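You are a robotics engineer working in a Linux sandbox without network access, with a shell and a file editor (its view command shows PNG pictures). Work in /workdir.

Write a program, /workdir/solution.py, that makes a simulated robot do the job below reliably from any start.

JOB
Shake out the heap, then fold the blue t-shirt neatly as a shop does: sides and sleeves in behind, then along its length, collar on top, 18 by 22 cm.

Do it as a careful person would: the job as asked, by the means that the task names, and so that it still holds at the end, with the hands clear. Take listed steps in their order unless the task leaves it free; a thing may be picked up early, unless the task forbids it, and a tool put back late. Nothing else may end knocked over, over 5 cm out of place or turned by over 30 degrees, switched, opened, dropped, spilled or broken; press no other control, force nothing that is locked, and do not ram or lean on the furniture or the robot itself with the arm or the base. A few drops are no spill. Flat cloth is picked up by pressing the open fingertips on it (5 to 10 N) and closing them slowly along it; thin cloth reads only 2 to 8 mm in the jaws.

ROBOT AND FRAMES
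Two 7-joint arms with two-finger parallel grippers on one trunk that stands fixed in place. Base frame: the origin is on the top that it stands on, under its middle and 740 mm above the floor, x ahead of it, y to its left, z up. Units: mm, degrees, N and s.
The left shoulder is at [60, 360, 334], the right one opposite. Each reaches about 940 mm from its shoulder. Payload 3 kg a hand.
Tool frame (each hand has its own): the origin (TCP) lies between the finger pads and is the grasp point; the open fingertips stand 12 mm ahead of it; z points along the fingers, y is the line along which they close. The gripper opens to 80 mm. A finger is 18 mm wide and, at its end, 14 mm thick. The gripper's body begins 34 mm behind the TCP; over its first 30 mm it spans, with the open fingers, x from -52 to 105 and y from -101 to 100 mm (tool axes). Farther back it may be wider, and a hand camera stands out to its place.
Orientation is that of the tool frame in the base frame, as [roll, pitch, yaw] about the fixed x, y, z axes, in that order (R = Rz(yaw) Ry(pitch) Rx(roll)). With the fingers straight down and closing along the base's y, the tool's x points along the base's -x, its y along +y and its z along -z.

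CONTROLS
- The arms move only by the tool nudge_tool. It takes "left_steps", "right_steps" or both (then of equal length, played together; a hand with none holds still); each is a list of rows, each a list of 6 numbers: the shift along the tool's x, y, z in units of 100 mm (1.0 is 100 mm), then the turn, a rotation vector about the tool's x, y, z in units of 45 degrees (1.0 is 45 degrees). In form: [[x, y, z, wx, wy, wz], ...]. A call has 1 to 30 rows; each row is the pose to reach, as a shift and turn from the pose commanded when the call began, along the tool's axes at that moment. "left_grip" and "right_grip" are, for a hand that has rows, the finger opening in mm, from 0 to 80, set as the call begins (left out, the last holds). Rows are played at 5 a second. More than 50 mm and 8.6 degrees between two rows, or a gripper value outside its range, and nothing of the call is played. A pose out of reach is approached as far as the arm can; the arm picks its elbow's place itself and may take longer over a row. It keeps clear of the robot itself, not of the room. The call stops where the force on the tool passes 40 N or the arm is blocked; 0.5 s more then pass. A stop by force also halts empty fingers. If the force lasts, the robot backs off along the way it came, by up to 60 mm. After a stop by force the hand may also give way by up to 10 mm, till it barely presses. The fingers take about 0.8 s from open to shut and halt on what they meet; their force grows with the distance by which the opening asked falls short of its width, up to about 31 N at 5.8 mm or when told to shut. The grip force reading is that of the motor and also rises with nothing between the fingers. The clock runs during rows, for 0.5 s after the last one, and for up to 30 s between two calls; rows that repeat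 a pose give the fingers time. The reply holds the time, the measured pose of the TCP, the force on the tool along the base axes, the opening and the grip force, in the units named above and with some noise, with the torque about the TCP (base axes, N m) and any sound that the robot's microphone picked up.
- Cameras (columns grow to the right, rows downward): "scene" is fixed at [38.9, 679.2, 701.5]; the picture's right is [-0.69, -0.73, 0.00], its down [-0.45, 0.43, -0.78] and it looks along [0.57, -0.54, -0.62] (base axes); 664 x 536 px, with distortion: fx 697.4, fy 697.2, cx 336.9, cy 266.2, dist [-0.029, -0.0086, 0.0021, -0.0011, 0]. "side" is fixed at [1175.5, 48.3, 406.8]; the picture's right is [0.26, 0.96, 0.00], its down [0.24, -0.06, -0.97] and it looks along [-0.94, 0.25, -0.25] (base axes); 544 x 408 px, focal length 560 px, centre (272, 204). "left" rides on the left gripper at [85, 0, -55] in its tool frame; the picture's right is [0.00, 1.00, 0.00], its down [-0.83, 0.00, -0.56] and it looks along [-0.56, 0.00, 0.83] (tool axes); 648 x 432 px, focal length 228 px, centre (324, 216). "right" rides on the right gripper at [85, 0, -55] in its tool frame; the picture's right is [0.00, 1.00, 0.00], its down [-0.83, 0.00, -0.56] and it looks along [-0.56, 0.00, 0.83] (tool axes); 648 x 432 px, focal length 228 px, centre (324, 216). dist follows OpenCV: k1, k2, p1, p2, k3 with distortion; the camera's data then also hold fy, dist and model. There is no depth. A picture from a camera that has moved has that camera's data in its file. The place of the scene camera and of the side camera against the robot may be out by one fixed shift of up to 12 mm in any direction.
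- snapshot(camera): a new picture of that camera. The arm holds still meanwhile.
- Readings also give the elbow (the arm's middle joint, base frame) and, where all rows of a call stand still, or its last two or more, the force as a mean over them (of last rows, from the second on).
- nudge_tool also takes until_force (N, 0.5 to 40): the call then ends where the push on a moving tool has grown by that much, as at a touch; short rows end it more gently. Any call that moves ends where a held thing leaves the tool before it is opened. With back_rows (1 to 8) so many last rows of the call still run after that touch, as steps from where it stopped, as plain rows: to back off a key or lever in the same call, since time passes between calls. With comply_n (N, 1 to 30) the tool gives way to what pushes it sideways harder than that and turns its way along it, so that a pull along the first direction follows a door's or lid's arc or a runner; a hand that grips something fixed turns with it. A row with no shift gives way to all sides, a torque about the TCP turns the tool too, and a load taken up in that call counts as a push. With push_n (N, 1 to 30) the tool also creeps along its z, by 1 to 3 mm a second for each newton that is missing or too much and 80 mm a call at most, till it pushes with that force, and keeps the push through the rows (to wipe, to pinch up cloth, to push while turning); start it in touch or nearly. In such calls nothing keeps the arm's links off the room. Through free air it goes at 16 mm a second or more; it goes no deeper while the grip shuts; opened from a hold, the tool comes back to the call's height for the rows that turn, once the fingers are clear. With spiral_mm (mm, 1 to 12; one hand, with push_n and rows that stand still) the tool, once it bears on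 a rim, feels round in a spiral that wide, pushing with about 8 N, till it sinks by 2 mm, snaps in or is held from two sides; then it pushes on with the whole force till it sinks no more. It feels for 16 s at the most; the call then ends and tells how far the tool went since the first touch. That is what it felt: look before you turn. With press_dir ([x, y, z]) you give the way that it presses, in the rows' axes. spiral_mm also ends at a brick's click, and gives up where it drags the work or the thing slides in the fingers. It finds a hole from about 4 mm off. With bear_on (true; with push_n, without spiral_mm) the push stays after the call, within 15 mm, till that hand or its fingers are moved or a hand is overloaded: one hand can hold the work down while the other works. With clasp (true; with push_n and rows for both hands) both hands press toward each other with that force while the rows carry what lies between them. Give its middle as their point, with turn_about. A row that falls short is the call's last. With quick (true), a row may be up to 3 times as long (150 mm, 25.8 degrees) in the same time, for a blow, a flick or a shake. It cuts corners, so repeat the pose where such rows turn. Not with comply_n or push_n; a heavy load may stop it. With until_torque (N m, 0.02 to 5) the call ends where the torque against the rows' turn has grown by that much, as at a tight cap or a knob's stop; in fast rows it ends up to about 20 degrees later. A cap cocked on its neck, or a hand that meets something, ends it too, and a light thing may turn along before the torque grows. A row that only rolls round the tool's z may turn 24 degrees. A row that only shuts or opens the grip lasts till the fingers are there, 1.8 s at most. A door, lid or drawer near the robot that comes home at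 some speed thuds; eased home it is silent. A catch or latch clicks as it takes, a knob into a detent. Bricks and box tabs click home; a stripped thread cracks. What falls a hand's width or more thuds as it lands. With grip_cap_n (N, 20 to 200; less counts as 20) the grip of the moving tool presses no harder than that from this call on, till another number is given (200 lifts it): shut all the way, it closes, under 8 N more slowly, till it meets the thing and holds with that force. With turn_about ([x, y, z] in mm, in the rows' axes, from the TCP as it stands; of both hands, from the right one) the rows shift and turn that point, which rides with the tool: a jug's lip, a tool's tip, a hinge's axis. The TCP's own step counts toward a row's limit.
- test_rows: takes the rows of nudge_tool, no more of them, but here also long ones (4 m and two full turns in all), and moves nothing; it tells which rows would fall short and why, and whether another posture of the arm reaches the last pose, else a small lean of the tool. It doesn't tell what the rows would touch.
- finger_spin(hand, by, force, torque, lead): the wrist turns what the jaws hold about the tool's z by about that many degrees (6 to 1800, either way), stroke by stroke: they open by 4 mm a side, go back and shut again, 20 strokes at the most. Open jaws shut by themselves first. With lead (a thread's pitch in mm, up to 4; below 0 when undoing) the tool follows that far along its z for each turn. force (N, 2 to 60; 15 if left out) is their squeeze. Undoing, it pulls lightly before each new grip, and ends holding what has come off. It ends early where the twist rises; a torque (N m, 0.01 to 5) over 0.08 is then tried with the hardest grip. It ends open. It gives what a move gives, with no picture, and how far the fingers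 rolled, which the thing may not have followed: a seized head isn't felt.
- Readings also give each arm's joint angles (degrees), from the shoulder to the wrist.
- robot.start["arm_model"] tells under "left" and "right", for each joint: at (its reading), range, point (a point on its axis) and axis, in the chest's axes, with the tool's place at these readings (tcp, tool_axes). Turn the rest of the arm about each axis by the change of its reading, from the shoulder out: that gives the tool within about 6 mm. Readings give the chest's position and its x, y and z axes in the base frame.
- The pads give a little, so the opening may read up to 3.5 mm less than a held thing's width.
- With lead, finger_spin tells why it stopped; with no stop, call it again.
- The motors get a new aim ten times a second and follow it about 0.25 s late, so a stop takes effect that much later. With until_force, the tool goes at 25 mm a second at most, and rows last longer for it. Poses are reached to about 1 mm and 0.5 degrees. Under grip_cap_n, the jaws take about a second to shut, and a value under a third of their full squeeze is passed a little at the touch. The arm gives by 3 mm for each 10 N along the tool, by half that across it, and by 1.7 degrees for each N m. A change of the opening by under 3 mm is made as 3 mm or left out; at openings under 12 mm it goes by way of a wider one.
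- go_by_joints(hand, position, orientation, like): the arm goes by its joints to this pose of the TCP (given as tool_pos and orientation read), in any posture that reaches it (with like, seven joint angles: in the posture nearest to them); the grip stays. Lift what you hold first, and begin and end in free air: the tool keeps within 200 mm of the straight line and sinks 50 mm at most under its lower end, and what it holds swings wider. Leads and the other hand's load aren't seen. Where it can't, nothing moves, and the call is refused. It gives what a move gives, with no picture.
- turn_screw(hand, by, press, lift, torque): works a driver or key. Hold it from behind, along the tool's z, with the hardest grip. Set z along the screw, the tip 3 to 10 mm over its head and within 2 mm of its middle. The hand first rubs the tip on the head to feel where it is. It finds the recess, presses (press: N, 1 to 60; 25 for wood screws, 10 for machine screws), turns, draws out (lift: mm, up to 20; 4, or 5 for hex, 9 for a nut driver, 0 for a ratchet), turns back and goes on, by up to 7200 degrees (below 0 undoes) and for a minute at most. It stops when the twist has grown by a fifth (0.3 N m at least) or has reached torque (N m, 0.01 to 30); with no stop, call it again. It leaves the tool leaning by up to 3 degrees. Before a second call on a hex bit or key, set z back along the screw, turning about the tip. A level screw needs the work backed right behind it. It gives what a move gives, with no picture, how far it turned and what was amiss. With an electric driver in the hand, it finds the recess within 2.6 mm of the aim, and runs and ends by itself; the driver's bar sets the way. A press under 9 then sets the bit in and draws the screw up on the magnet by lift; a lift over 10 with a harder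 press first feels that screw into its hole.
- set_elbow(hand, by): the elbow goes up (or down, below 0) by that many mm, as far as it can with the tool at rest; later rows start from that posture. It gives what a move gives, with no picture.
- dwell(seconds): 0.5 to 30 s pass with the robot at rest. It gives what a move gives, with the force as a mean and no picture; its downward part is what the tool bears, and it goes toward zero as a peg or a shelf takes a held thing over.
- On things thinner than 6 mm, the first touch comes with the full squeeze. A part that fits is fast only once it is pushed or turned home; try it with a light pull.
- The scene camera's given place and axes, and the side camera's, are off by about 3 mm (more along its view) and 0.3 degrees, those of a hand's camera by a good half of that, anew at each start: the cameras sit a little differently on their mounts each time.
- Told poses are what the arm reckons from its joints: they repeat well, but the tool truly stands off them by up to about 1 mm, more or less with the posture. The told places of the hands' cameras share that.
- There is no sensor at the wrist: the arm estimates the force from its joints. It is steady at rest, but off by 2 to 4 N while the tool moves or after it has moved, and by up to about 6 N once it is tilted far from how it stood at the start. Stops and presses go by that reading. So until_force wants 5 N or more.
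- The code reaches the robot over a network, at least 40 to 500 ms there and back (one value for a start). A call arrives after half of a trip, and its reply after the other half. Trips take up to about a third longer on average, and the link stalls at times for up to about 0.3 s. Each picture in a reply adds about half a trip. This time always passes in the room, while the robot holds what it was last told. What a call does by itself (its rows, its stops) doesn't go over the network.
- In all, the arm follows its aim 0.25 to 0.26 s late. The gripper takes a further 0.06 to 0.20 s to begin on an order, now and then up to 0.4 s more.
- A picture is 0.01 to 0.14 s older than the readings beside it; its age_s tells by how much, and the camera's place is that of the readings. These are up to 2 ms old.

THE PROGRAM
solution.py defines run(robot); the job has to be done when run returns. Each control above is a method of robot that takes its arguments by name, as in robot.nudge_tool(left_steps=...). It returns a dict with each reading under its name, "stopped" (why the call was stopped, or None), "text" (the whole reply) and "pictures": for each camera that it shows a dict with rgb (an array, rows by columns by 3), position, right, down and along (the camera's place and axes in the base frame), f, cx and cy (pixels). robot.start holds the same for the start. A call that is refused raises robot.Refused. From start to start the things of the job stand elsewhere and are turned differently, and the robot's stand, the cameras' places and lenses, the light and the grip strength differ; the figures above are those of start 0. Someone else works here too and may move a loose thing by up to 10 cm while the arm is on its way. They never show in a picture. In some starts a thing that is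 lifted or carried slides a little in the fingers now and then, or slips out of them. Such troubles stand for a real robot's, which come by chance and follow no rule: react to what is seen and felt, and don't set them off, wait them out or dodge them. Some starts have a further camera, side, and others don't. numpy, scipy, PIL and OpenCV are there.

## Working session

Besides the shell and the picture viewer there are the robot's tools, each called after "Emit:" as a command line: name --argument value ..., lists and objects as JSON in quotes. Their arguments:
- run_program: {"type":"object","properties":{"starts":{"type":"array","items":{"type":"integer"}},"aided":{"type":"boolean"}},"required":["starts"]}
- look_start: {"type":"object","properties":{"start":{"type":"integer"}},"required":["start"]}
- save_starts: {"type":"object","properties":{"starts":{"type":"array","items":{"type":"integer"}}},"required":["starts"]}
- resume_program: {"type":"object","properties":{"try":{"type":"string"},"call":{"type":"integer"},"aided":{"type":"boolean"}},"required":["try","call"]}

Start 0 reads:
clock: 0.0
left_tool_pos: [425.8, 533.7, 372.3]
left_orientation: [180.0, 0.0, 180.0]
left_ft_force: [0.0, 0.0, 0.0]
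left_ft_torque: [0.0, 0.0, 0.0]
left_finger_gap: 80.1
left_gripper_force: 0.1
left_joint angles: [-22.8, -26.8, -2.3, 139.7, -1.1, 67.0, -24.4]
left_elbow: [-5.0, 335.9, 653.0]
right_tool_pos: [666.0, 14.5, 265.4]
right_orientation: [180.0, 0.1, -180.0]
right_ft_force: [0.0, 0.0, 0.0]
right_ft_torque: [0.0, 0.0, 0.0]
right_finger_gap: 80.1
right_gripper_force: 0.1
right_joint angles: [30.3, 32.7, 1.9, 81.6, -1.2, 65.6, 32.3]
right_elbow: [265.9, -236.9, 554.9]
chest position: [-0.1, -0.0, 334.0]
chest axes: [[1.0, 0.0004, 0.0], [-0.0004, 1.0, 0.0], [0.0, 0.0, 1.0]]
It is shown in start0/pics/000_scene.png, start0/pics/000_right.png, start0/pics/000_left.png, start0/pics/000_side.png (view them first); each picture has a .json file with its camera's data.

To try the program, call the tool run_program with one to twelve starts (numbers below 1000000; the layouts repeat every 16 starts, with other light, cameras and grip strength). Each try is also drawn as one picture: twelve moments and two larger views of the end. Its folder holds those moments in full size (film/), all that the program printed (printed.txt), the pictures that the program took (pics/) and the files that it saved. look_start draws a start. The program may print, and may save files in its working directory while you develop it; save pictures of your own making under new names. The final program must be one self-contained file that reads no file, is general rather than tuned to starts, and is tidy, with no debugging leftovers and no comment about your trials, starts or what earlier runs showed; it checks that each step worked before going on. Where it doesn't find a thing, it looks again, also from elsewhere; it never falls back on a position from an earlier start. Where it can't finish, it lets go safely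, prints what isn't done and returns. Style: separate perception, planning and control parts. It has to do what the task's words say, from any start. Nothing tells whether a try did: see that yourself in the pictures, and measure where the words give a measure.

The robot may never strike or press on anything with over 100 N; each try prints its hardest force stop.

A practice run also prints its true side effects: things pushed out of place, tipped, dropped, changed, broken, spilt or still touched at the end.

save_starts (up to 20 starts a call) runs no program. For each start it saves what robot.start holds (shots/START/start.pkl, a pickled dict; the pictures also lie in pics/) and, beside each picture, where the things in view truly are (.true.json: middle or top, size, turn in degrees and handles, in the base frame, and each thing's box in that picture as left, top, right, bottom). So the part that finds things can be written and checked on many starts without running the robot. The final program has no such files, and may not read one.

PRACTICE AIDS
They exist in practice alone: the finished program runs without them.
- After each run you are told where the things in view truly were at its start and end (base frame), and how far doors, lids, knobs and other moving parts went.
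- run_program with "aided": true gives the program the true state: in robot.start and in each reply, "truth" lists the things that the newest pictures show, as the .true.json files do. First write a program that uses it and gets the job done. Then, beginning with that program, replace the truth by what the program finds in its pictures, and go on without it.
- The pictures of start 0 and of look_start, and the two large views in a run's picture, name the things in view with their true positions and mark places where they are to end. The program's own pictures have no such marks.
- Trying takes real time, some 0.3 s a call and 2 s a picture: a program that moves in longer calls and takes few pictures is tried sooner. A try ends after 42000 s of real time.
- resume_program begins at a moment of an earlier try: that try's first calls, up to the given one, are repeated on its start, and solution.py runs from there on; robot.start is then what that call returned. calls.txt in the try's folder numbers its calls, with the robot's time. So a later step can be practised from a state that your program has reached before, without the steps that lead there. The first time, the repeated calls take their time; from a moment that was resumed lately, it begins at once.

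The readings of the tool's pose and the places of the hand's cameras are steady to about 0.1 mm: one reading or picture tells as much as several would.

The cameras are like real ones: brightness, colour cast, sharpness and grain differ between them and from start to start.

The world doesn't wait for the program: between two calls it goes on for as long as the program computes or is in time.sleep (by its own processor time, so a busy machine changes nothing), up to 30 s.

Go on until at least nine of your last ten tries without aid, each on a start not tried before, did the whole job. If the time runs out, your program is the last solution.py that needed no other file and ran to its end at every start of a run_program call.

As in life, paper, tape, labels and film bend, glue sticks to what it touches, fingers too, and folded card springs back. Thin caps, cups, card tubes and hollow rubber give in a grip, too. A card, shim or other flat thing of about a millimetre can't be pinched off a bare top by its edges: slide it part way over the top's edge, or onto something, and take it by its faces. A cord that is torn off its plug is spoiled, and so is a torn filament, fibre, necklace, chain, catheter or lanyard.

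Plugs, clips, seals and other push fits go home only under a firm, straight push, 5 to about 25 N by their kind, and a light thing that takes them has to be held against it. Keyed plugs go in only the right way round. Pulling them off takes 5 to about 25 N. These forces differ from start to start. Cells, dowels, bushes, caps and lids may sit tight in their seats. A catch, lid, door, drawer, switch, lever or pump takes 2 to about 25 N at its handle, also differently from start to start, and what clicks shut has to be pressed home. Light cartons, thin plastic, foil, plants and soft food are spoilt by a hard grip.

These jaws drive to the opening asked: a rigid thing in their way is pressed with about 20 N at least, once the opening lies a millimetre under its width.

```bash
cd /workdir; ls -laR . | head -50; cat start0/pics/*.json; nproc; free -g; python3 -c "import numpy, scipy, cv2, PIL; print(numpy.__version__, scipy.__version__, cv2.__version__)"; pip list 2>/dev/null
```

```text
.:
total 16
drwxr-xr-x  4 agent agent 4096 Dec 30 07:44 .
drwxr-xr-x 22 root  root  4096 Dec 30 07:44 ..
drwxr-xr-x  2 agent agent 4096 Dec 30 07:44 pics
drwxr-xr-x  3 agent agent 4096 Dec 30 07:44 start0

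./pics:
total 8
drwxr-xr-x 2 agent agent 4096 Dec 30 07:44 .
drwxr-xr-x 4 agent agent 4096 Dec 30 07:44 ..

./start0:
total 12
drwxr-xr-x 3 agent agent 4096 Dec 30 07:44 .
drwxr-xr-x 4 agent agent 4096 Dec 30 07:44 ..
drwxr-xr-x 2 agent agent 4096 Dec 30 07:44 pics

./start0/pics:
total 1324
drwxr-xr-x 2 agent agent   4096 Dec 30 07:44 .
drwxr-xr-x 3 agent agent   4096 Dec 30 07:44 ..
-rw-r--r-- 1 agent agent    192 Jan  1  1970 000_left.json
-rw-r--r-- 1 agent agent 312262 Jan  1  1970 000_left.png
-rw-r--r-- 1 agent agent    192 Jan  1  1970 000_right.json
-rw-r--r-- 1 agent agent 311166 Jan  1  1970 000_right.png
-rw-r--r-- 1 agent agent    272 Jan  1  1970 000_scene.json
-rw-r--r-- 1 agent agent 397048 Jan  1  1970 000_scene.png
-rw-r--r-- 1 agent agent    191 Jan  1  1970 000_side.json
-rw-r--r-- 1 agent agent 303627 Jan  1  1970 000_side.png
{"position": [342.3, 532.7, 428.3], "right": [0.0011, 1.0, 0.0001], "down": [0.8268, -0.001, 0.5625], "along": [0.5625, -0.0006, -0.8268], "f": 228.2, "cx": 324.0, "cy": 216.0, "age_s": 0.049}{"position": [580.2, 15.0, 319.4], "right": [0.001, 1.0, -0.0001], "down": [0.8261, -0.0008, 0.5635], "along": [0.5635, -0.0006, -0.8261], "f": 228.2, "cx": 324.0, "cy": 216.0, "age_s": 0.026}{"position": [38.9, 679.2, 701.5], "right": [-0.685, -0.7286, 0.0], "down": [-0.4531, 0.426, -0.7831], "along": [0.5705, -0.5364, -0.6219], "f": 697.4, "cx": 336.9, "cy": 266.2, "fy": 697.2, "dist": [-0.029, -0.0086, 0.0021, -0.0011, 0], "model": "radial", "age_s": 0.027}{"position": [1175.5, 48.3, 406.8], "right": [0.2621, 0.965, 0.0], "down": [0.2384, -0.0648, -0.969], "along": [-0.9351, 0.254, -0.2471], "f": 560.5, "cx": 272.0, "cy": 204.0, "age_s": 0.044}2
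               total        used        free      shared  buff/cache   available
Mem:               3           0           3           0           0           3
Swap:              0           0           0
2.3.5 1.16.1 4.12.0
```

View /workdir/start0/pics/000_scene.png

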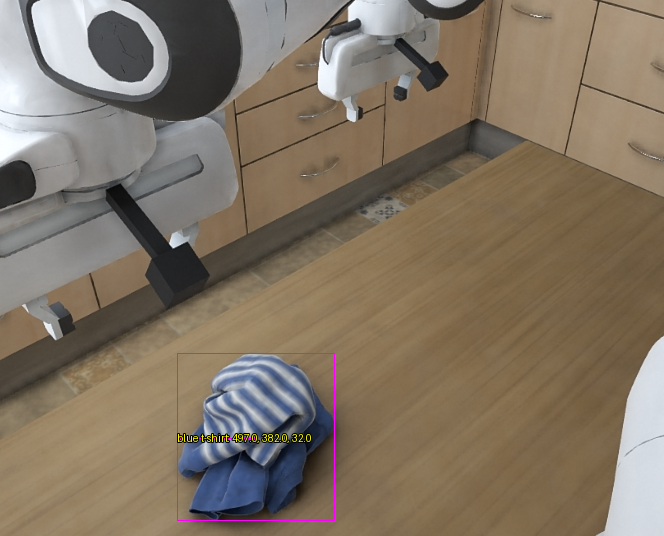

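View /workdir/start0/pics/000_right.png

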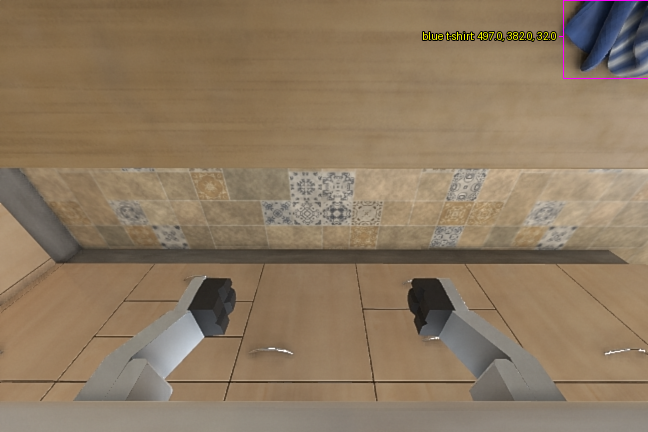

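View /workdir/start0/pics/000_left.png

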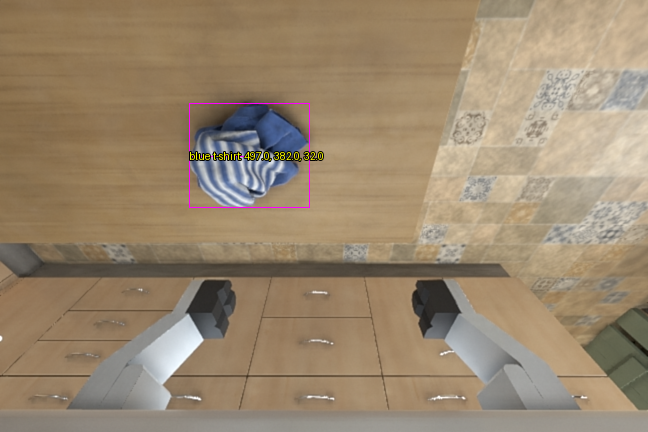

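View /workdir/start0/pics/000_side.png

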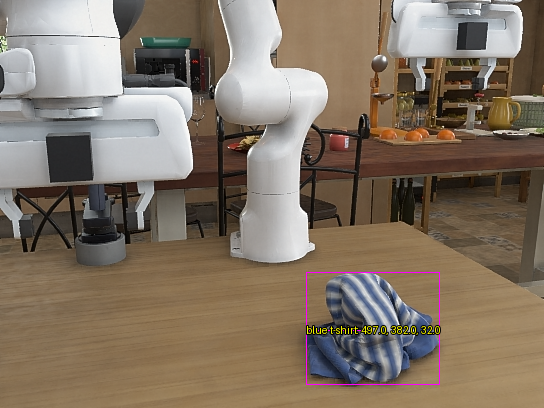

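Emit:
save_starts --starts '[0,1,2,3,4,5,6,7,8,9,10,11,12,13,14,15]'

```text
shots/0: start.pkl, pics/000_scene.true.json, pics/000_right.true.json, pics/000_left.true.json, pics/000_side.true.json
shots/1: start.pkl, pics/000_scene.true.json, pics/000_right.true.json, pics/000_left.true.json, pics/000_side.true.json
shots/2: start.pkl, pics/000_scene.true.json, pics/000_right.true.json, pics/000_left.true.json, pics/000_side.true.json
shots/3: start.pkl, pics/000_scene.true.json, pics/000_right.true.json, pics/000_left.true.json, pics/000_side.true.json
shots/4: start.pkl, pics/000_scene.true.json, pics/000_right.true.json, pics/000_left.true.json, pics/000_side.true.json
shots/5: start.pkl, pics/000_scene.true.json, pics/000_right.true.json, pics/000_left.true.json, pics/000_side.true.json
shots/6: start.pkl, pics/000_scene.true.json, pics/000_right.true.json, pics/000_left.true.json, pics/000_side.true.json
shots/7: start.pkl, pics/000_scene.true.json, pics/000_right.true.json, pics/000_left.true.json, pics/000_side.true.json
shots/8: start.pkl, pics/000_scene.true.json, pics/000_right.true.json, pics/000_left.true.json, pics/000_side.true.json
shots/9: start.pkl, pics/000_scene.true.json, pics/000_right.true.json, pics/000_left.true.json, pics/000_side.true.json
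shots/10: start.pkl, pics/000_scene.true.json, pics/000_right.true.json, pics/000_left.true.json, pics/000_side.true.json
shots/11: start.pkl, pics/000_scene.true.json, pics/000_right.true.json, pics/000_left.true.json, pics/000_side.true.json
shots/12: start.pkl, pics/000_scene.true.json, pics/000_right.true.json, pics/000_left.true.json, pics/000_side.true.json
shots/13: start.pkl, pics/000_scene.true.json, pics/000_right.true.json, pics/000_left.true.json, pics/000_side.true.json
shots/14: start.pkl, pics/000_scene.true.json, pics/000_right.true.json, pics/000_left.true.json, pics/000_side.true.json
shots/15: start.pkl, pics/000_scene.true.json, pics/000_right.true.json, pics/000_left.true.json, pics/000_side.true.json
```

```bash
cd /workdir; mkdir -p v; python3 -c "
import pickle,numpy as np,cv2
for cam in ['scene','left','right','side']:
    ims=[]
    for i in range(16):
        d=pickle.load(open(f'shots/{i}/start.pkl','rb'))
        p=d['pictures'].get(cam)
        if p is None: im=np.zeros((300,400,3),np.uint8)
        else:
            im=cv2.resize(p['rgb'][:,:,::-1],(400,300))
            if cam in('scene','side'): print(i,cam,p['rgb'].shape,p['position'],p['along'],p['f'])
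        cv2.putText(im,str(i),(5,25),0,0.8,(0,0,255),2)
        ims.append(im)
    cv2.imwrite(f'v/all_{cam}.png',np.vstack([np.hstack(ims[r*4:r*4+4]) for r in range(4)]))
for i in range(16):
    d=pickle.load(open(f'shots/{i}/start.pkl','rb'))
    print(i,d['left_tool_pos'],d['left_orientation'],d['right_tool_pos'],d['right_orientation'],d.get('chest position'), d['pictures']['left']['rgb'].shape, d['pictures']['left']['f'], d['pictures']['right']['f'])
"
```

```text
0 scene (536, 664, 3) [ 38.9 679.2 701.5] [ 0.5705 -0.5364 -0.6219] 697.4
1 scene (536, 664, 3) [990.5 249.9 745.9] [-0.753  -0.0018 -0.658 ] 646.9
2 scene (536, 664, 3) [971.2  -6.4 780.8] [-0.7895 -0.0144 -0.6136] 697.4
3 scene (536, 664, 3) [ 92.1 694.6 587.3] [ 0.4372 -0.7942 -0.422 ] 681.1
4 scene (536, 664, 3) [1380.5  361.5  720.5] [-0.8739 -0.0912 -0.4774] 697.4
5 scene (536, 664, 3) [  1.5 748.5 589. ] [ 0.5725 -0.6367 -0.5167] 697.4
6 scene (536, 664, 3) [1191.8  -44.3 1111.7] [-0.6955  0.169  -0.6984] 697.4
7 scene (536, 664, 3) [925.4 156.4 824.8] [-0.6505 -0.34   -0.6792] 697.4
8 scene (536, 664, 3) [-373.8 -515.6 1168.9] [ 0.507   0.4827 -0.7141] 697.4
9 scene (536, 664, 3) [ 245.5 -624.5  609. ] [ 0.1802  0.8588 -0.4795] 559.8
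10 scene (536, 664, 3) [957.5 269.6 687.3] [-0.7555  0.0338 -0.6542] 697.4
11 scene (536, 664, 3) [912.2 437.9 641.7] [-0.6316 -0.5668 -0.5289] 655.0
12 scene (536, 664, 3) [1010.6  -64.1  707.5] [-0.8208  0.0493 -0.5691] 697.4
13 scene (536, 664, 3) [1011.2  234.4  604.5] [-0.8623  0.0212 -0.506 ] 652.6
14 scene (536, 664, 3) [1095.6  137.9  629.3] [-0.8753 -0.1275 -0.4665] 697.4
15 scene (536, 664, 3) [1347.4  288.2  879.8] [-0.7897 -0.1271 -0.6002] 697.4
0 side (408, 544, 3) [1175.5   48.3  406.8] [-0.9351  0.254  -0.2471] 560.5
1 side (408, 544, 3) [1303.3  887.2  579.5] [-0.7491 -0.5681 -0.3409] 560.5
2 side (408, 544, 3) [ 388.8 -794.6  501.1] [-0.0836  0.9384 -0.3354] 560.5
3 side (408, 544, 3) [1046.8  532.6  368.4] [-0.7155 -0.6737 -0.185 ] 560.5
4 side (408, 544, 3) [ 825.1 -321.9  357.4] [-0.5524  0.8147 -0.1764] 560.5
5 side (408, 544, 3) [1085.4  370.1  400.9] [-0.9391 -0.1542 -0.3071] 560.5
6 side (408, 544, 3) [312.2 827.5 444. ] [ 0.1107 -0.9569 -0.2685] 531.8
7 side (408, 544, 3) [1164.1 -274.4  444.5] [-0.9012  0.3455 -0.2617] 560.5
8 side (408, 544, 3) [543.2 717.5 520.6] [-0.2357 -0.9078 -0.347 ] 457.8
9 side (408, 544, 3) [269.  822.8 426.3] [ 0.0609 -0.966  -0.2511] 560.5
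10 side (408, 544, 3) [-128.9  740.9  409.2] [ 0.7736 -0.571  -0.2748] 560.5
11 side (408, 544, 3) [306.1 794.  412.6] [ 0.0507 -0.97   -0.2378] 560.5
12 side (408, 544, 3) [861.4 608.3 456.9] [-0.6259 -0.735  -0.2609] 560.5
13 side (408, 544, 3) [779.2 882.9 374.7] [-0.4427 -0.8729 -0.2051] 560.5
14 side (408, 544, 3) [ 126.6 -657.5  470.7] [ 0.2742  0.9029 -0.3309] 560.5
15 side (408, 544, 3) [1153.5 -148.8  408.1] [-0.8945  0.3577 -0.268 ] 560.5
0 [425.8, 533.7, 372.3] [180.0, 0.0, 180.0] [666.0, 14.5, 265.4] [180.0, 0.1, -180.0] [-0.1, -0.0, 334.0] (432, 648, 3) 228.2 228.2
1 [442.6, 521.3, 323.1] [-180.0, 0.0, 179.9] [611.6, 32.4, 352.6] [180.0, -0.1, -180.0] [0.1, 0.0, 334.1] (432, 648, 3) 228.2 228.2
2 [470.8, 219.5, 311.1] [-180.0, 0.0, 180.0] [556.9, -237.8, 266.9] [-180.0, 0.0, 179.9] [0.1, 0.0, 334.0] (432, 648, 3) 228.2 228.2
3 [575.3, 304.8, 342.2] [-180.0, 0.0, 180.0] [661.3, -151.3, 331.0] [180.0, 0.0, 180.0] [-0.0, 0.1, 333.8] (432, 648, 3) 228.2 228.2
4 [468.6, 490.8, 325.8] [180.0, 0.0, -179.9] [570.6, 67.7, 362.4] [180.0, 0.0, -180.0] [0.3, 0.3, 334.0] (432, 648, 3) 228.2 228.2
5 [465.6, 484.5, 316.4] [180.0, 0.0, -180.0] [554.8, 75.1, 323.4] [180.0, 0.0, 180.0] [-0.1, -0.0, 334.3] (432, 648, 3) 228.2 228.2
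6 [638.9, 257.0, 299.3] [-180.0, 0.0, 180.0] [550.4, -173.1, 293.4] [180.0, 0.0, -179.9] [0.1, 0.1, 333.8] (432, 648, 3) 228.2 228.2
7 [488.9, 235.5, 350.9] [180.0, 0.0, 180.0] [603.5, -233.4, 306.4] [180.0, 0.1, -180.0] [-0.0, -0.0, 334.1] (432, 648, 3) 228.2 228.2
8 [668.5, 149.8, 351.2] [-180.0, 0.0, -180.0] [487.1, -330.1, 310.0] [180.0, 0.0, 180.0] [0.1, -0.0, 334.1] (432, 648, 3) 228.2 228.2
9 [489.0, 248.3, 368.2] [180.0, 0.0, 180.0] [648.3, -131.8, 317.7] [180.0, 0.0, -180.0] [0.1, 0.0, 333.9] (432, 648, 3) 228.2 228.2
10 [422.7, 521.4, 352.4] [179.9, 0.0, 179.9] [551.2, 97.1, 343.6] [-180.0, 0.0, -180.0] [0.1, 0.0, 333.9] (432, 648, 3) 228.2 228.2
11 [449.1, 300.1, 347.4] [180.0, 0.0, -179.9] [599.4, -241.6, 302.3] [-179.9, 0.1, -179.9] [-0.0, -0.0, 333.9] (432, 648, 3) 228.2 228.2
12 [616.6, 145.3, 264.7] [180.0, 0.0, 180.0] [465.9, -240.7, 315.7] [180.0, 0.0, 179.9] [-0.2, 0.0, 334.1] (432, 648, 3) 228.2 228.2
13 [455.4, 494.0, 326.1] [180.0, 0.0, 180.0] [564.7, 38.4, 319.5] [-179.9, -0.1, -179.9] [-0.0, 0.1, 333.9] (432, 648, 3) 228.2 228.2
14 [590.7, 250.5, 277.7] [-180.0, -0.1, -180.0] [516.4, -161.0, 334.9] [180.0, -0.1, -179.9] [-0.1, -0.2, 333.9] (432, 648, 3) 228.2 228.2
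15 [482.8, 413.0, 339.8] [-179.9, 0.1, -179.9] [538.9, -112.9, 334.6] [-180.0, 0.0, 179.9] [0.1, -0.1, 333.9] (432, 648, 3) 228.2 228.2
```

View /workdir/v/all_scene.png

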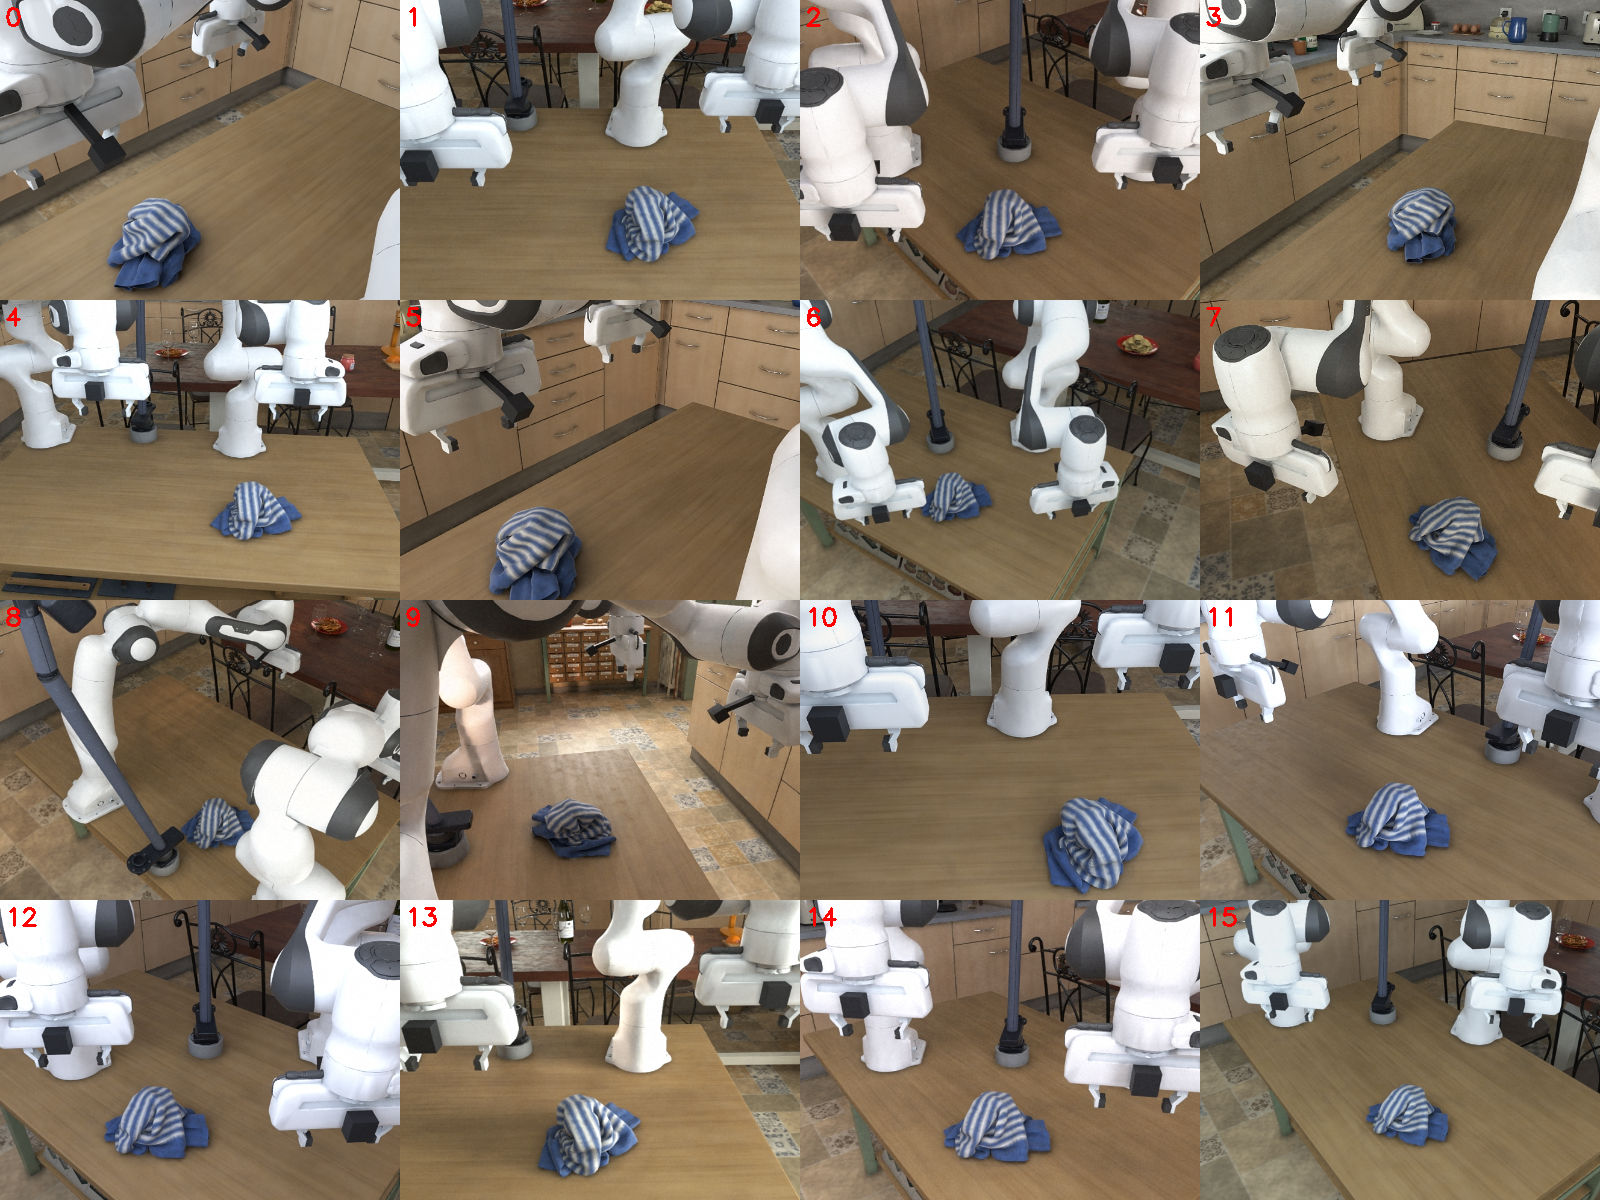

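View /workdir/v/all_left.png

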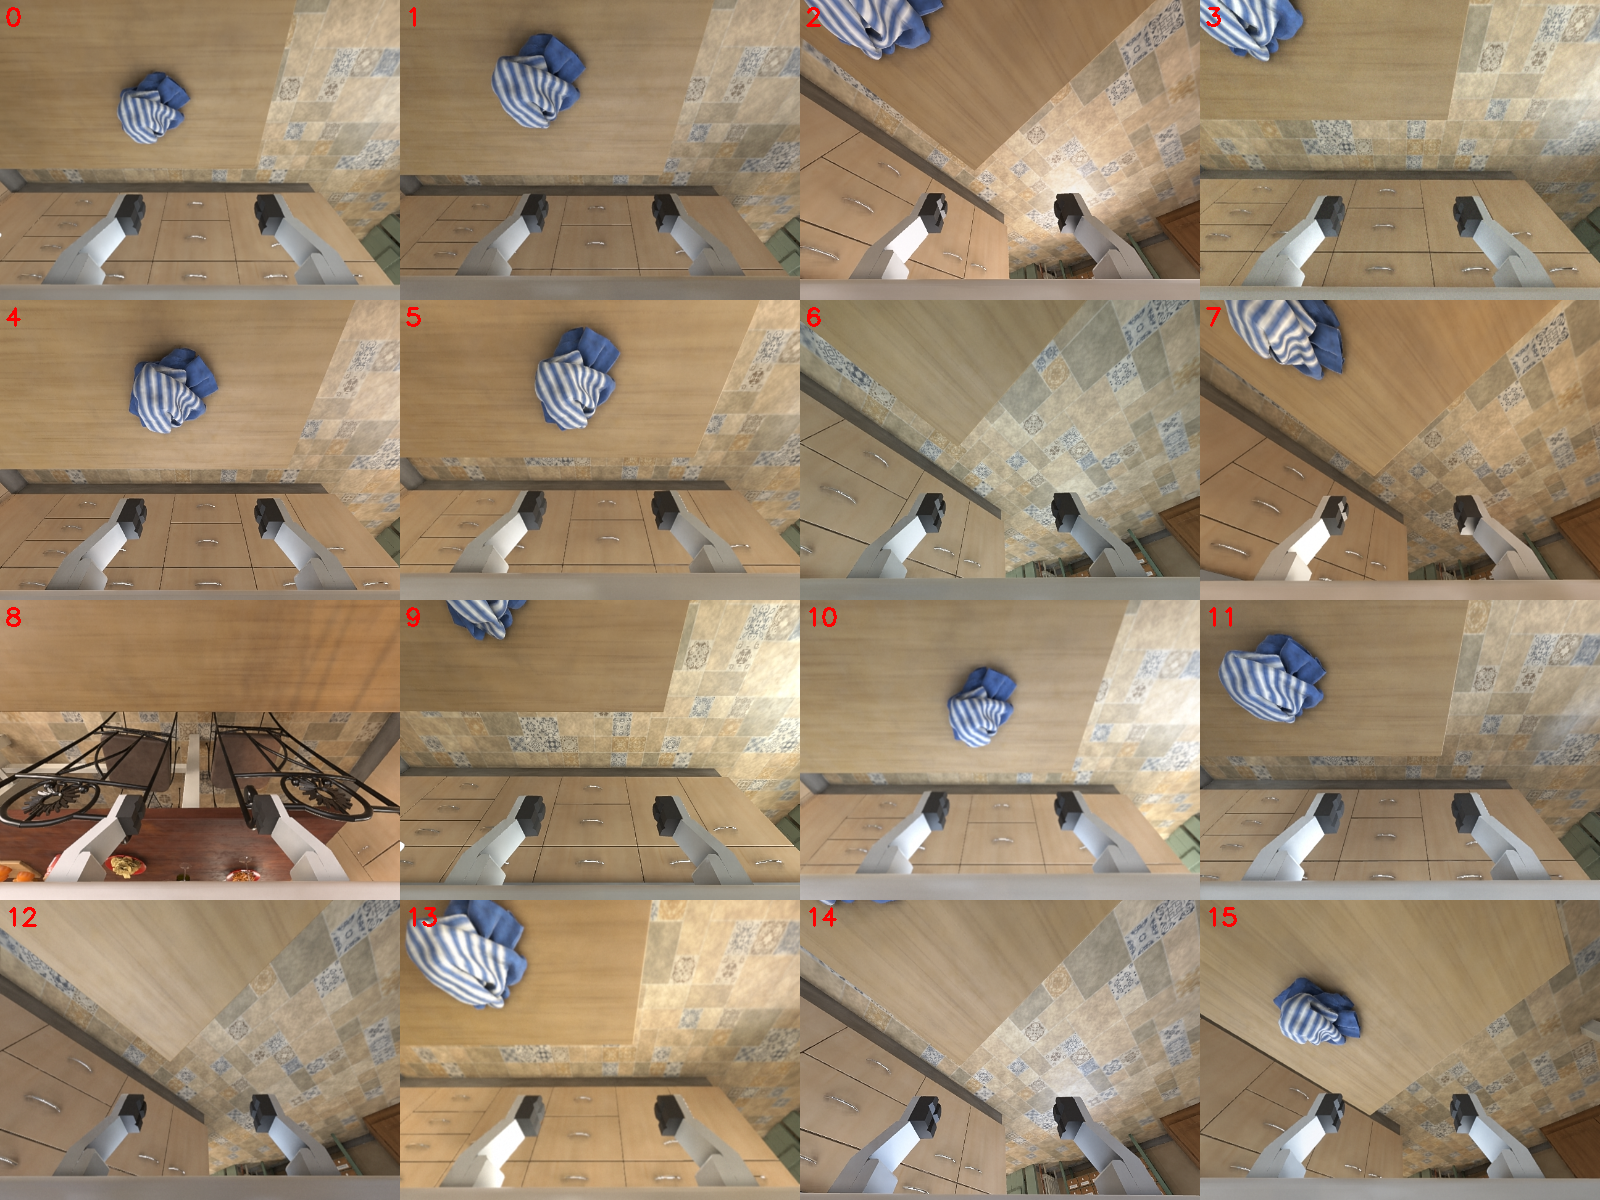

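View /workdir/v/all_side.png

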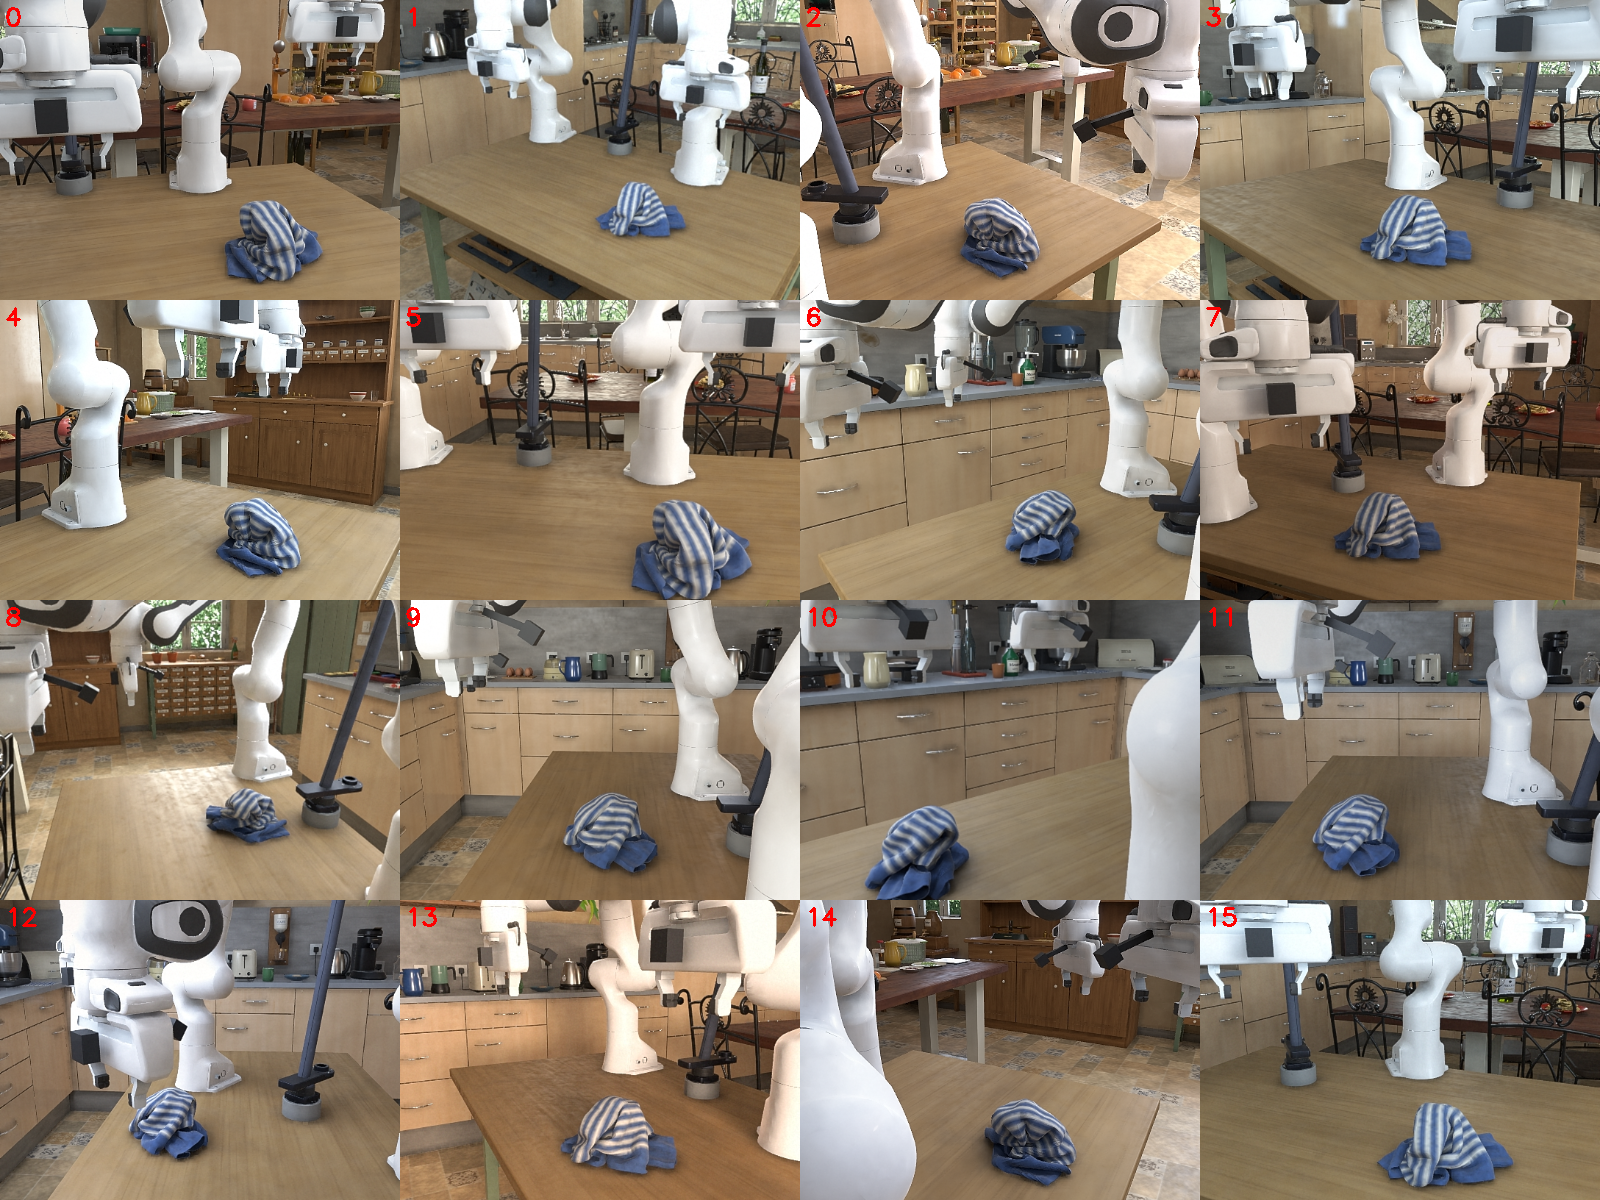

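```bash
mkdir -p /workdir/dev && cd /workdir/dev && cat > base.py <<'EOF'
import time, pickle
import numpy as np, cv2
from scipy.spatial.transform import Rotation as Rot, Slerp

HANDS=('left','right')
def rpy(o): return Rot.from_euler('xyz',o,degrees=True).as_matrix()
def down(yaw=0,tilt=0,roll=0):
    """fingers down; yaw about base z; tilt>0 leans fingertips toward +x (before yaw)"""
    return Rot.from_euler('z',yaw,degrees=True).as_matrix()@Rot.from_euler('y',-tilt,degrees=True).as_matrix()@Rot.from_euler('x',roll,degrees=True).as_matrix()@np.diag([-1.,1,-1])
class Bot:
    def __init__(s,robot):
        s.r=robot; s.last=robot.start; s.n=0; s.log=[]
    def pose(s,h): return np.array(s.last[h+'_tool_pos'],float), rpy(s.last[h+'_orientation'])
    def note(s,r,tag=''):
        s.last=r
        return r
    def show(s,tag=''):
        r=s.last
        print(tag,'t',r['clock'],'stop',r['stopped'])
        for h in HANDS: print('   ',h,r[h+'_tool_pos'],r[h+'_orientation'],'F',r[h+'_ft_force'],'gap',r[h+'_finger_gap'],r[h+'_gripper_force'],'q',r[h+'_joint angles'])
        if 'truth' in r: print('   ',r['truth'])
    def rows(s,h,poses):
        p0,R0=s.pose(h)
        return [list(R0.T@(p-p0)/100)+list(Rot.from_matrix(R0.T@R).as_rotvec(degrees=True)/45) for p,R in poses]
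    def path(s,paths,grip={},**kw):
        n=max(len(v) for v in paths.values())
        paths={h:list(v)+[v[-1]]*(n-len(v)) for h,v in paths.items()}
        for i in range(0,n,30):
            a={h+'_steps':s.rows(h,v[i:i+30]) for h,v in paths.items()}
            if i==0:
                for h,g in grip.items(): a[h+'_grip']=g
            r=s.note(s.r.nudge_tool(**a,**kw))
            if r['stopped']: print('STOP',r['stopped']); break
        return r
    def move(s,step=45,astep=8,grip={},hold=0,opts={},**goals):
        """goals: hand -> (p,R) or list of waypoints"""
        goals={h:(g if isinstance(g,list) else [g]) for h,g in goals.items()}
        cur={h:s.pose(h) for h in goals}
        out={h:[] for h in goals}
        for k in range(max(len(g) for g in goals.values())):
            n=1; nxt={}
            for h,g in goals.items():
                p,R=g[min(k,len(g)-1)]
                p=cur[h][0] if p is None else np.array(p,float); R=cur[h][1] if R is None else R
                nxt[h]=(p,R)
                n=max(n,int(np.ceil(np.linalg.norm(p-cur[h][0])/step)),int(np.ceil(np.degrees(Rot.from_matrix(cur[h][1].T@R).magnitude())/astep)))
            for h in goals:
                (p0,R0),(p,R)=cur[h],nxt[h]
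                rv=Rot.from_matrix(R0.T@R).as_rotvec()
                out[h]+=[(p0+(p-p0)*t,R0@Rot.from_rotvec(rv*t).as_matrix()) for t in np.arange(1,n+1)/n]
            cur=nxt
        for h in out: out[h]+=[out[h][-1]]*hold
        return s.path(out,grip,**opts)
    def grip(s,n=1,**g):
        return s.path({h:[s.pose(h)]*n for h in g},grip=g)
    def snap(s,cam,tag=None):
        r=s.note(s.r.snapshot(camera=cam))
        p=dict(r['pictures'][cam]); p['truth']=r.get('truth'); p['cam']=cam
        p['state']={k:v for k,v in r.items() if k not in('pictures','text')}
        s.n+=1
        pickle.dump(p,open(f'snap_{s.n:03d}_{tag or cam}.pkl','wb'))
        return p
def truth(r):
    t=r['truth']
    if isinstance(t,dict): t=t['things']
    return t[0]
EOF
cat > e1.py <<'EOF'
def run(robot):
    b=Bot(robot); t0=time.time()
    print(robot.start['truth'])
    T=truth(robot.start); c=np.array(T['centre'])
    b.move(left=([c[0]-20,c[1],400],down(0,-34)),right=([400,-400,400],down(0)))
    b.show('look'); print(b.last['text']); print(b.last['pictures'].keys())
    b.snap('left'); print(time.time()-t0)
    b.move(left=[([c[0],c[1],200],down(0)),([c[0],c[1],60],down(0))])
    b.snap('side')
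    b.grip(5,left=0); b.show('closed'); print(time.time()-t0)
    b.move(left=[([c[0],c[1],400],down(0)),([480,100,600],down(0))]); b.show('lifted'); print(time.time()-t0)
    b.snap('side');b.snap('scene');b.snap('left')
    b.move(right=([450,-300,350],down(90,50)))
    b.snap('right'); b.show('r'); print(time.time()-t0)
EOF
cat base.py e1.py > ../solution.py
```

```text
(no output)
```

Emit:
run_program --starts '[1]' --aided true

```text
start 1: the program crashed; ended at 3 s after 2 calls; force stops 0; side effects: none; picture: runs/002_start1/film.png
truly, at the start (base frame, mm): blue t-shirt middle [438.0, 367.0, 32.0], its own corners (two of the hem, then the upper outer ends) [[518.0, 366.0, 1.0], [445.0, 363.0, 1.0], [396.0, 469.0, 1.0], [487.0, 286.0, 1.0]], the middle of its top edge [356.0, 396.0, 5.0], 21% lying open
truly, at the end (base frame, mm): blue t-shirt middle [438.0, 367.0, 32.0], its own corners (two of the hem, then the upper outer ends) [[518.0, 366.0, 1.0], [445.0, 363.0, 1.0], [396.0, 469.0, 1.0], [487.0, 286.0, 1.0]], the middle of its top edge [356.0, 396.0, 5.0], 21% lying open
367.0, 32.0], 'corners': [[343.0, 418.0, 2.0], [502.0, 263.0, 3.0], [535.0, 309.0, 4.0], [399.0, 488.0, 8.0]], 'top_z': 111.0, 'own_corners': [[518.0, 366.0, 1.0], [445.0, 363.0, 1.0], [396.0, 469.0, 1.0], [487.0, 286.0, 1.0]], 'lies_open': 0.21, 'neck': [356.0, 396.0, 5.0]}]
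look t 3.0 stop None
    left [418.4, 367.1, 400.2] [-179.9, -33.8, -180.0] F [0.6, 0.3, 0.3] gap 80.0 0.0 q [-14.9, -13.3, 12.8, 120.8, 1.2, 106.0, -3.4]
    right [399.2, -399.5, 399.9] [179.9, 0.0, 179.9] F [1.9, 0.7, -0.6] gap 80.0 0.0 q [12.5, -41.3, -15.4, 144.9, -10.4, 75.7, 3.4]
    [{'name': 'blue t-shirt', 'centre': [438.0, 367.0, 32.0], 'corners': [[343.0, 418.0, 2.0], [502.0, 263.0, 3.0], [535.0, 309.0, 4.0], [399.0, 488.0, 8.0]], 'top_z': 111.0, 'own_corners': [[518.0, 366.0, 1.0], [445.0, 363.0, 1.0], [396.0, 469.0, 1.0], [487.0, 286.0, 1.0]], 'lies_open': 0.21, 'neck': [356.0, 396.0, 5.0]}]
clock: 3.0
left_tool_pos: [418.4, 367.1, 400.2]
left_orientation: [-179.9, -33.8, -180.0]
left_ft_force: [0.6, 0.3, 0.3]
left_ft_torque: [-0.04, 0.2, -0.03]
left_finger_gap: 80.0
left_gripper_force: 0.0
left_joint angles: [-14.9, -13.3, 12.8, 120.8, 1.2, 106.0, -3.4]
left_elbow: [70.0, 344.2, 659.8]
right_tool_pos: [399.2, -399.5, 399.9]
right_orientation: [179.9, 0.0, 179.9]
right_ft_force: [1.9, 0.7, -0.6]
right_ft_torque: [-0.1, 0.22, -0.13]
right_finger_gap: 80.0
right_gripper_force: 0.0
right_joint angles: [12.5, -41.3, -15.4, 144.9, -10.4, 75.7, 3.4]
right_elbow: [-80.9, -413.9, 624.1]
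left joints allow a turn about the tool's z of: [210.0, -120.0]
right joints allow a turn about the tool's z of: [190.0, -260.0]
chest position: [0.1, 0.0, 334.1]
chest axes: [[1.0, -0.0002, 0.0], [0.0002, 1.0, 0.0], [0.0, 0.0, 1.0]]
dict_keys([])
7.6365907192230225
Traceback (most recent call last):
  File "solution.py", line 74, in run
    b.move(left=[([c[0],c[1],200],down(0)),([c[0],c[1],60],down(0))])
    ~~~~~~^^^^^^^^^^^^^^^^^^^^^^^^^^^^^^^^^^^^^^^^^^^^^^^^^^^^^^^^^^^
  File "solution.py", line 38, in move
    cur={h:s.pose(h) for h in goals}
           ~~~~~~^^^
  File "solution.py", line 13, in pose
    def pose(s,h): return np.array(s.last[h+'_tool_pos'],float), rpy(s.last[h+'_orientation'])
                                   ~~~~~~^^^^^^^^^^^^^^^
KeyError: 'left_tool_pos'
```

```bash
cd /workdir/dev && sed -i 's/        s.last=r$/        s.last={**s.last,**r}/' base.py && cat base.py e1.py > ../solution.py; ls ../runs/002_start1 ../runs/002_start1/*/
```

```text
../runs/002_start1:
calls.txt
film
film.png
pics
printed.txt
snap_001_left.pkl
solution.py

../runs/002_start1/film/:
00_0s.png
01_0s.png
02_0s.png
03_0s.png
04_0s.png
05_0s.png
06_3s.png
07_3s.png
08_3s.png
09_3s.png
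10_3s.png
11_3s.png

../runs/002_start1/pics/:
000_left.json
000_left.png
000_right.json
000_right.png
000_scene.json
000_scene.png
000_side.json
000_side.png
002_left.json
002_left.png
```

Emit:
run_program --starts '[1]' --aided true

```text
start 1: the program ran to its end; ended at 20 s after 11 calls; force stops 0; side effects: child tee is still touched; picture: runs/003_start1/film.png
truly, at the start (base frame, mm): blue t-shirt middle [438.0, 367.0, 32.0], its own corners (two of the hem, then the upper outer ends) [[518.0, 366.0, 1.0], [445.0, 363.0, 1.0], [396.0, 469.0, 1.0], [487.0, 286.0, 1.0]], the middle of its top edge [356.0, 396.0, 5.0], 21% lying open
truly, at the end (base frame, mm): blue t-shirt middle [486.0, 95.0, 526.0], its own corners (two of the hem, then the upper outer ends) [[544.0, 126.0, 464.0], [495.0, 105.0, 506.0], [426.0, 133.0, 447.0], [567.0, 89.0, 361.0]], the middle of its top edge [382.0, 81.0, 486.0], 13% lying open
[69.0, 344.2, 659.8]
right_tool_pos: [400.7, -398.5, 400.7]
right_orientation: [-179.9, -0.1, -180.0]
right_ft_force: [0.2, 0.7, -0.4]
right_ft_torque: [-0.08, 0.08, -0.14]
right_finger_gap: 80.0
right_gripper_force: 0.0
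right_joint angles: [12.5, -41.0, -15.3, 144.6, -10.3, 75.7, 3.5]
right_elbow: [-78.9, -412.9, 625.1]
left joints allow a turn about the tool's z of: [210.0, -120.0]
right joints allow a turn about the tool's z of: [190.0, -260.0]
chest position: [0.1, 0.0, 334.1]
chest axes: [[1.0, 0.0, 0.0], [0.0, 1.0, 0.0], [0.0, 0.0, 1.0]]
dict_keys([])
9.276612997055054
closed t 10.3 stop None
    left [435.7, 366.9, 59.6] [-179.9, -0.4, -179.9] F [1.4, 0.2, 1.4] gap 8.6 37.6 q [-13.2, 10.7, 9.9, 159.0, -9.3, 11.0, 5.7]
    right [400.6, -398.7, 400.5] [180.0, -0.1, -180.0] F [0.3, 0.1, -0.7] gap 80.0 0.1 q [12.5, -41.1, -15.3, 144.7, -10.3, 75.7, 3.5]
    [{'name': 'blue t-shirt', 'centre': [439.0, 362.0, 28.0], 'corners': [[341.0, 391.0, 3.0], [502.0, 263.0, 3.0], [541.0, 356.0, 1.0], [396.0, 482.0, 4.0]], 'top_z': 93.0, 'own_corners': [[519.0, 365.0, 1.0], [446.0, 364.0, 1.0], [399.0, 468.0, 1.0], [487.0, 286.0, 1.0]], 'lies_open': 0.19, 'neck': [356.0, 396.0, 5.0]}]
110.28798985481262
lifted t 14.2 stop None
    left [478.9, 98.9, 600.4] [-180.0, -0.1, -180.0] F [-0.7, 0.1, 0.0] gap 8.6 37.2 q [-8.8, -9.1, 35.7, 86.8, 5.5, 100.6, 27.6]
    right [400.6, -398.6, 400.6] [-179.9, 0.0, -180.0] F [0.3, 0.2, -0.7] gap 80.0 0.0 q [12.5, -41.1, -15.2, 144.7, -10.3, 75.6, 3.5]
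    [{'name': 'blue t-shirt', 'centre': [486.0, 91.0, 527.0], 'corners': [[379.0, 75.0, 497.0], [573.0, 54.0, 382.0], [589.0, 113.0, 450.0], [409.0, 142.0, 531.0]], 'top_z': 634.0, 'own_corners': [[541.0, 126.0, 464.0], [495.0, 104.0, 506.0], [426.0, 124.0, 445.0], [575.0, 61.0, 364.0]], 'lies_open': 0.15, 'neck': [382.0, 71.0, 488.0]}]
205.32579493522644
r t 19.1 stop None
    left [478.9, 99.4, 600.1] [-179.9, 0.0, -180.0] F [-0.4, 0.5, 0.2] gap 8.6 37.0 q [-8.8, -9.2, 35.6, 87.0, 5.5, 100.4, 27.5]
    right [448.8, -301.8, 350.2] [180.0, 50.2, -90.2] F [0.5, 3.4, -3.1] gap 80.0 0.0 q [59.3, -56.4, -64.1, 149.6, 1.4, 55.5, -83.8]
    [{'name': 'blue t-shirt', 'centre': [486.0, 95.0, 526.0], 'corners': [[378.0, 84.0, 495.0], [533.0, 48.0, 453.0], [589.0, 124.0, 447.0], [380.0, 125.0, 497.0]], 'top_z': 633.0, 'own_corners': [[544.0, 126.0, 464.0], [495.0, 105.0, 506.0], [426.0, 133.0, 447.0], [567.0, 90.0, 361.0]], 'lies_open': 0.13, 'neck': [382.0, 81.0, 486.0]}]
313.29055857658386
```

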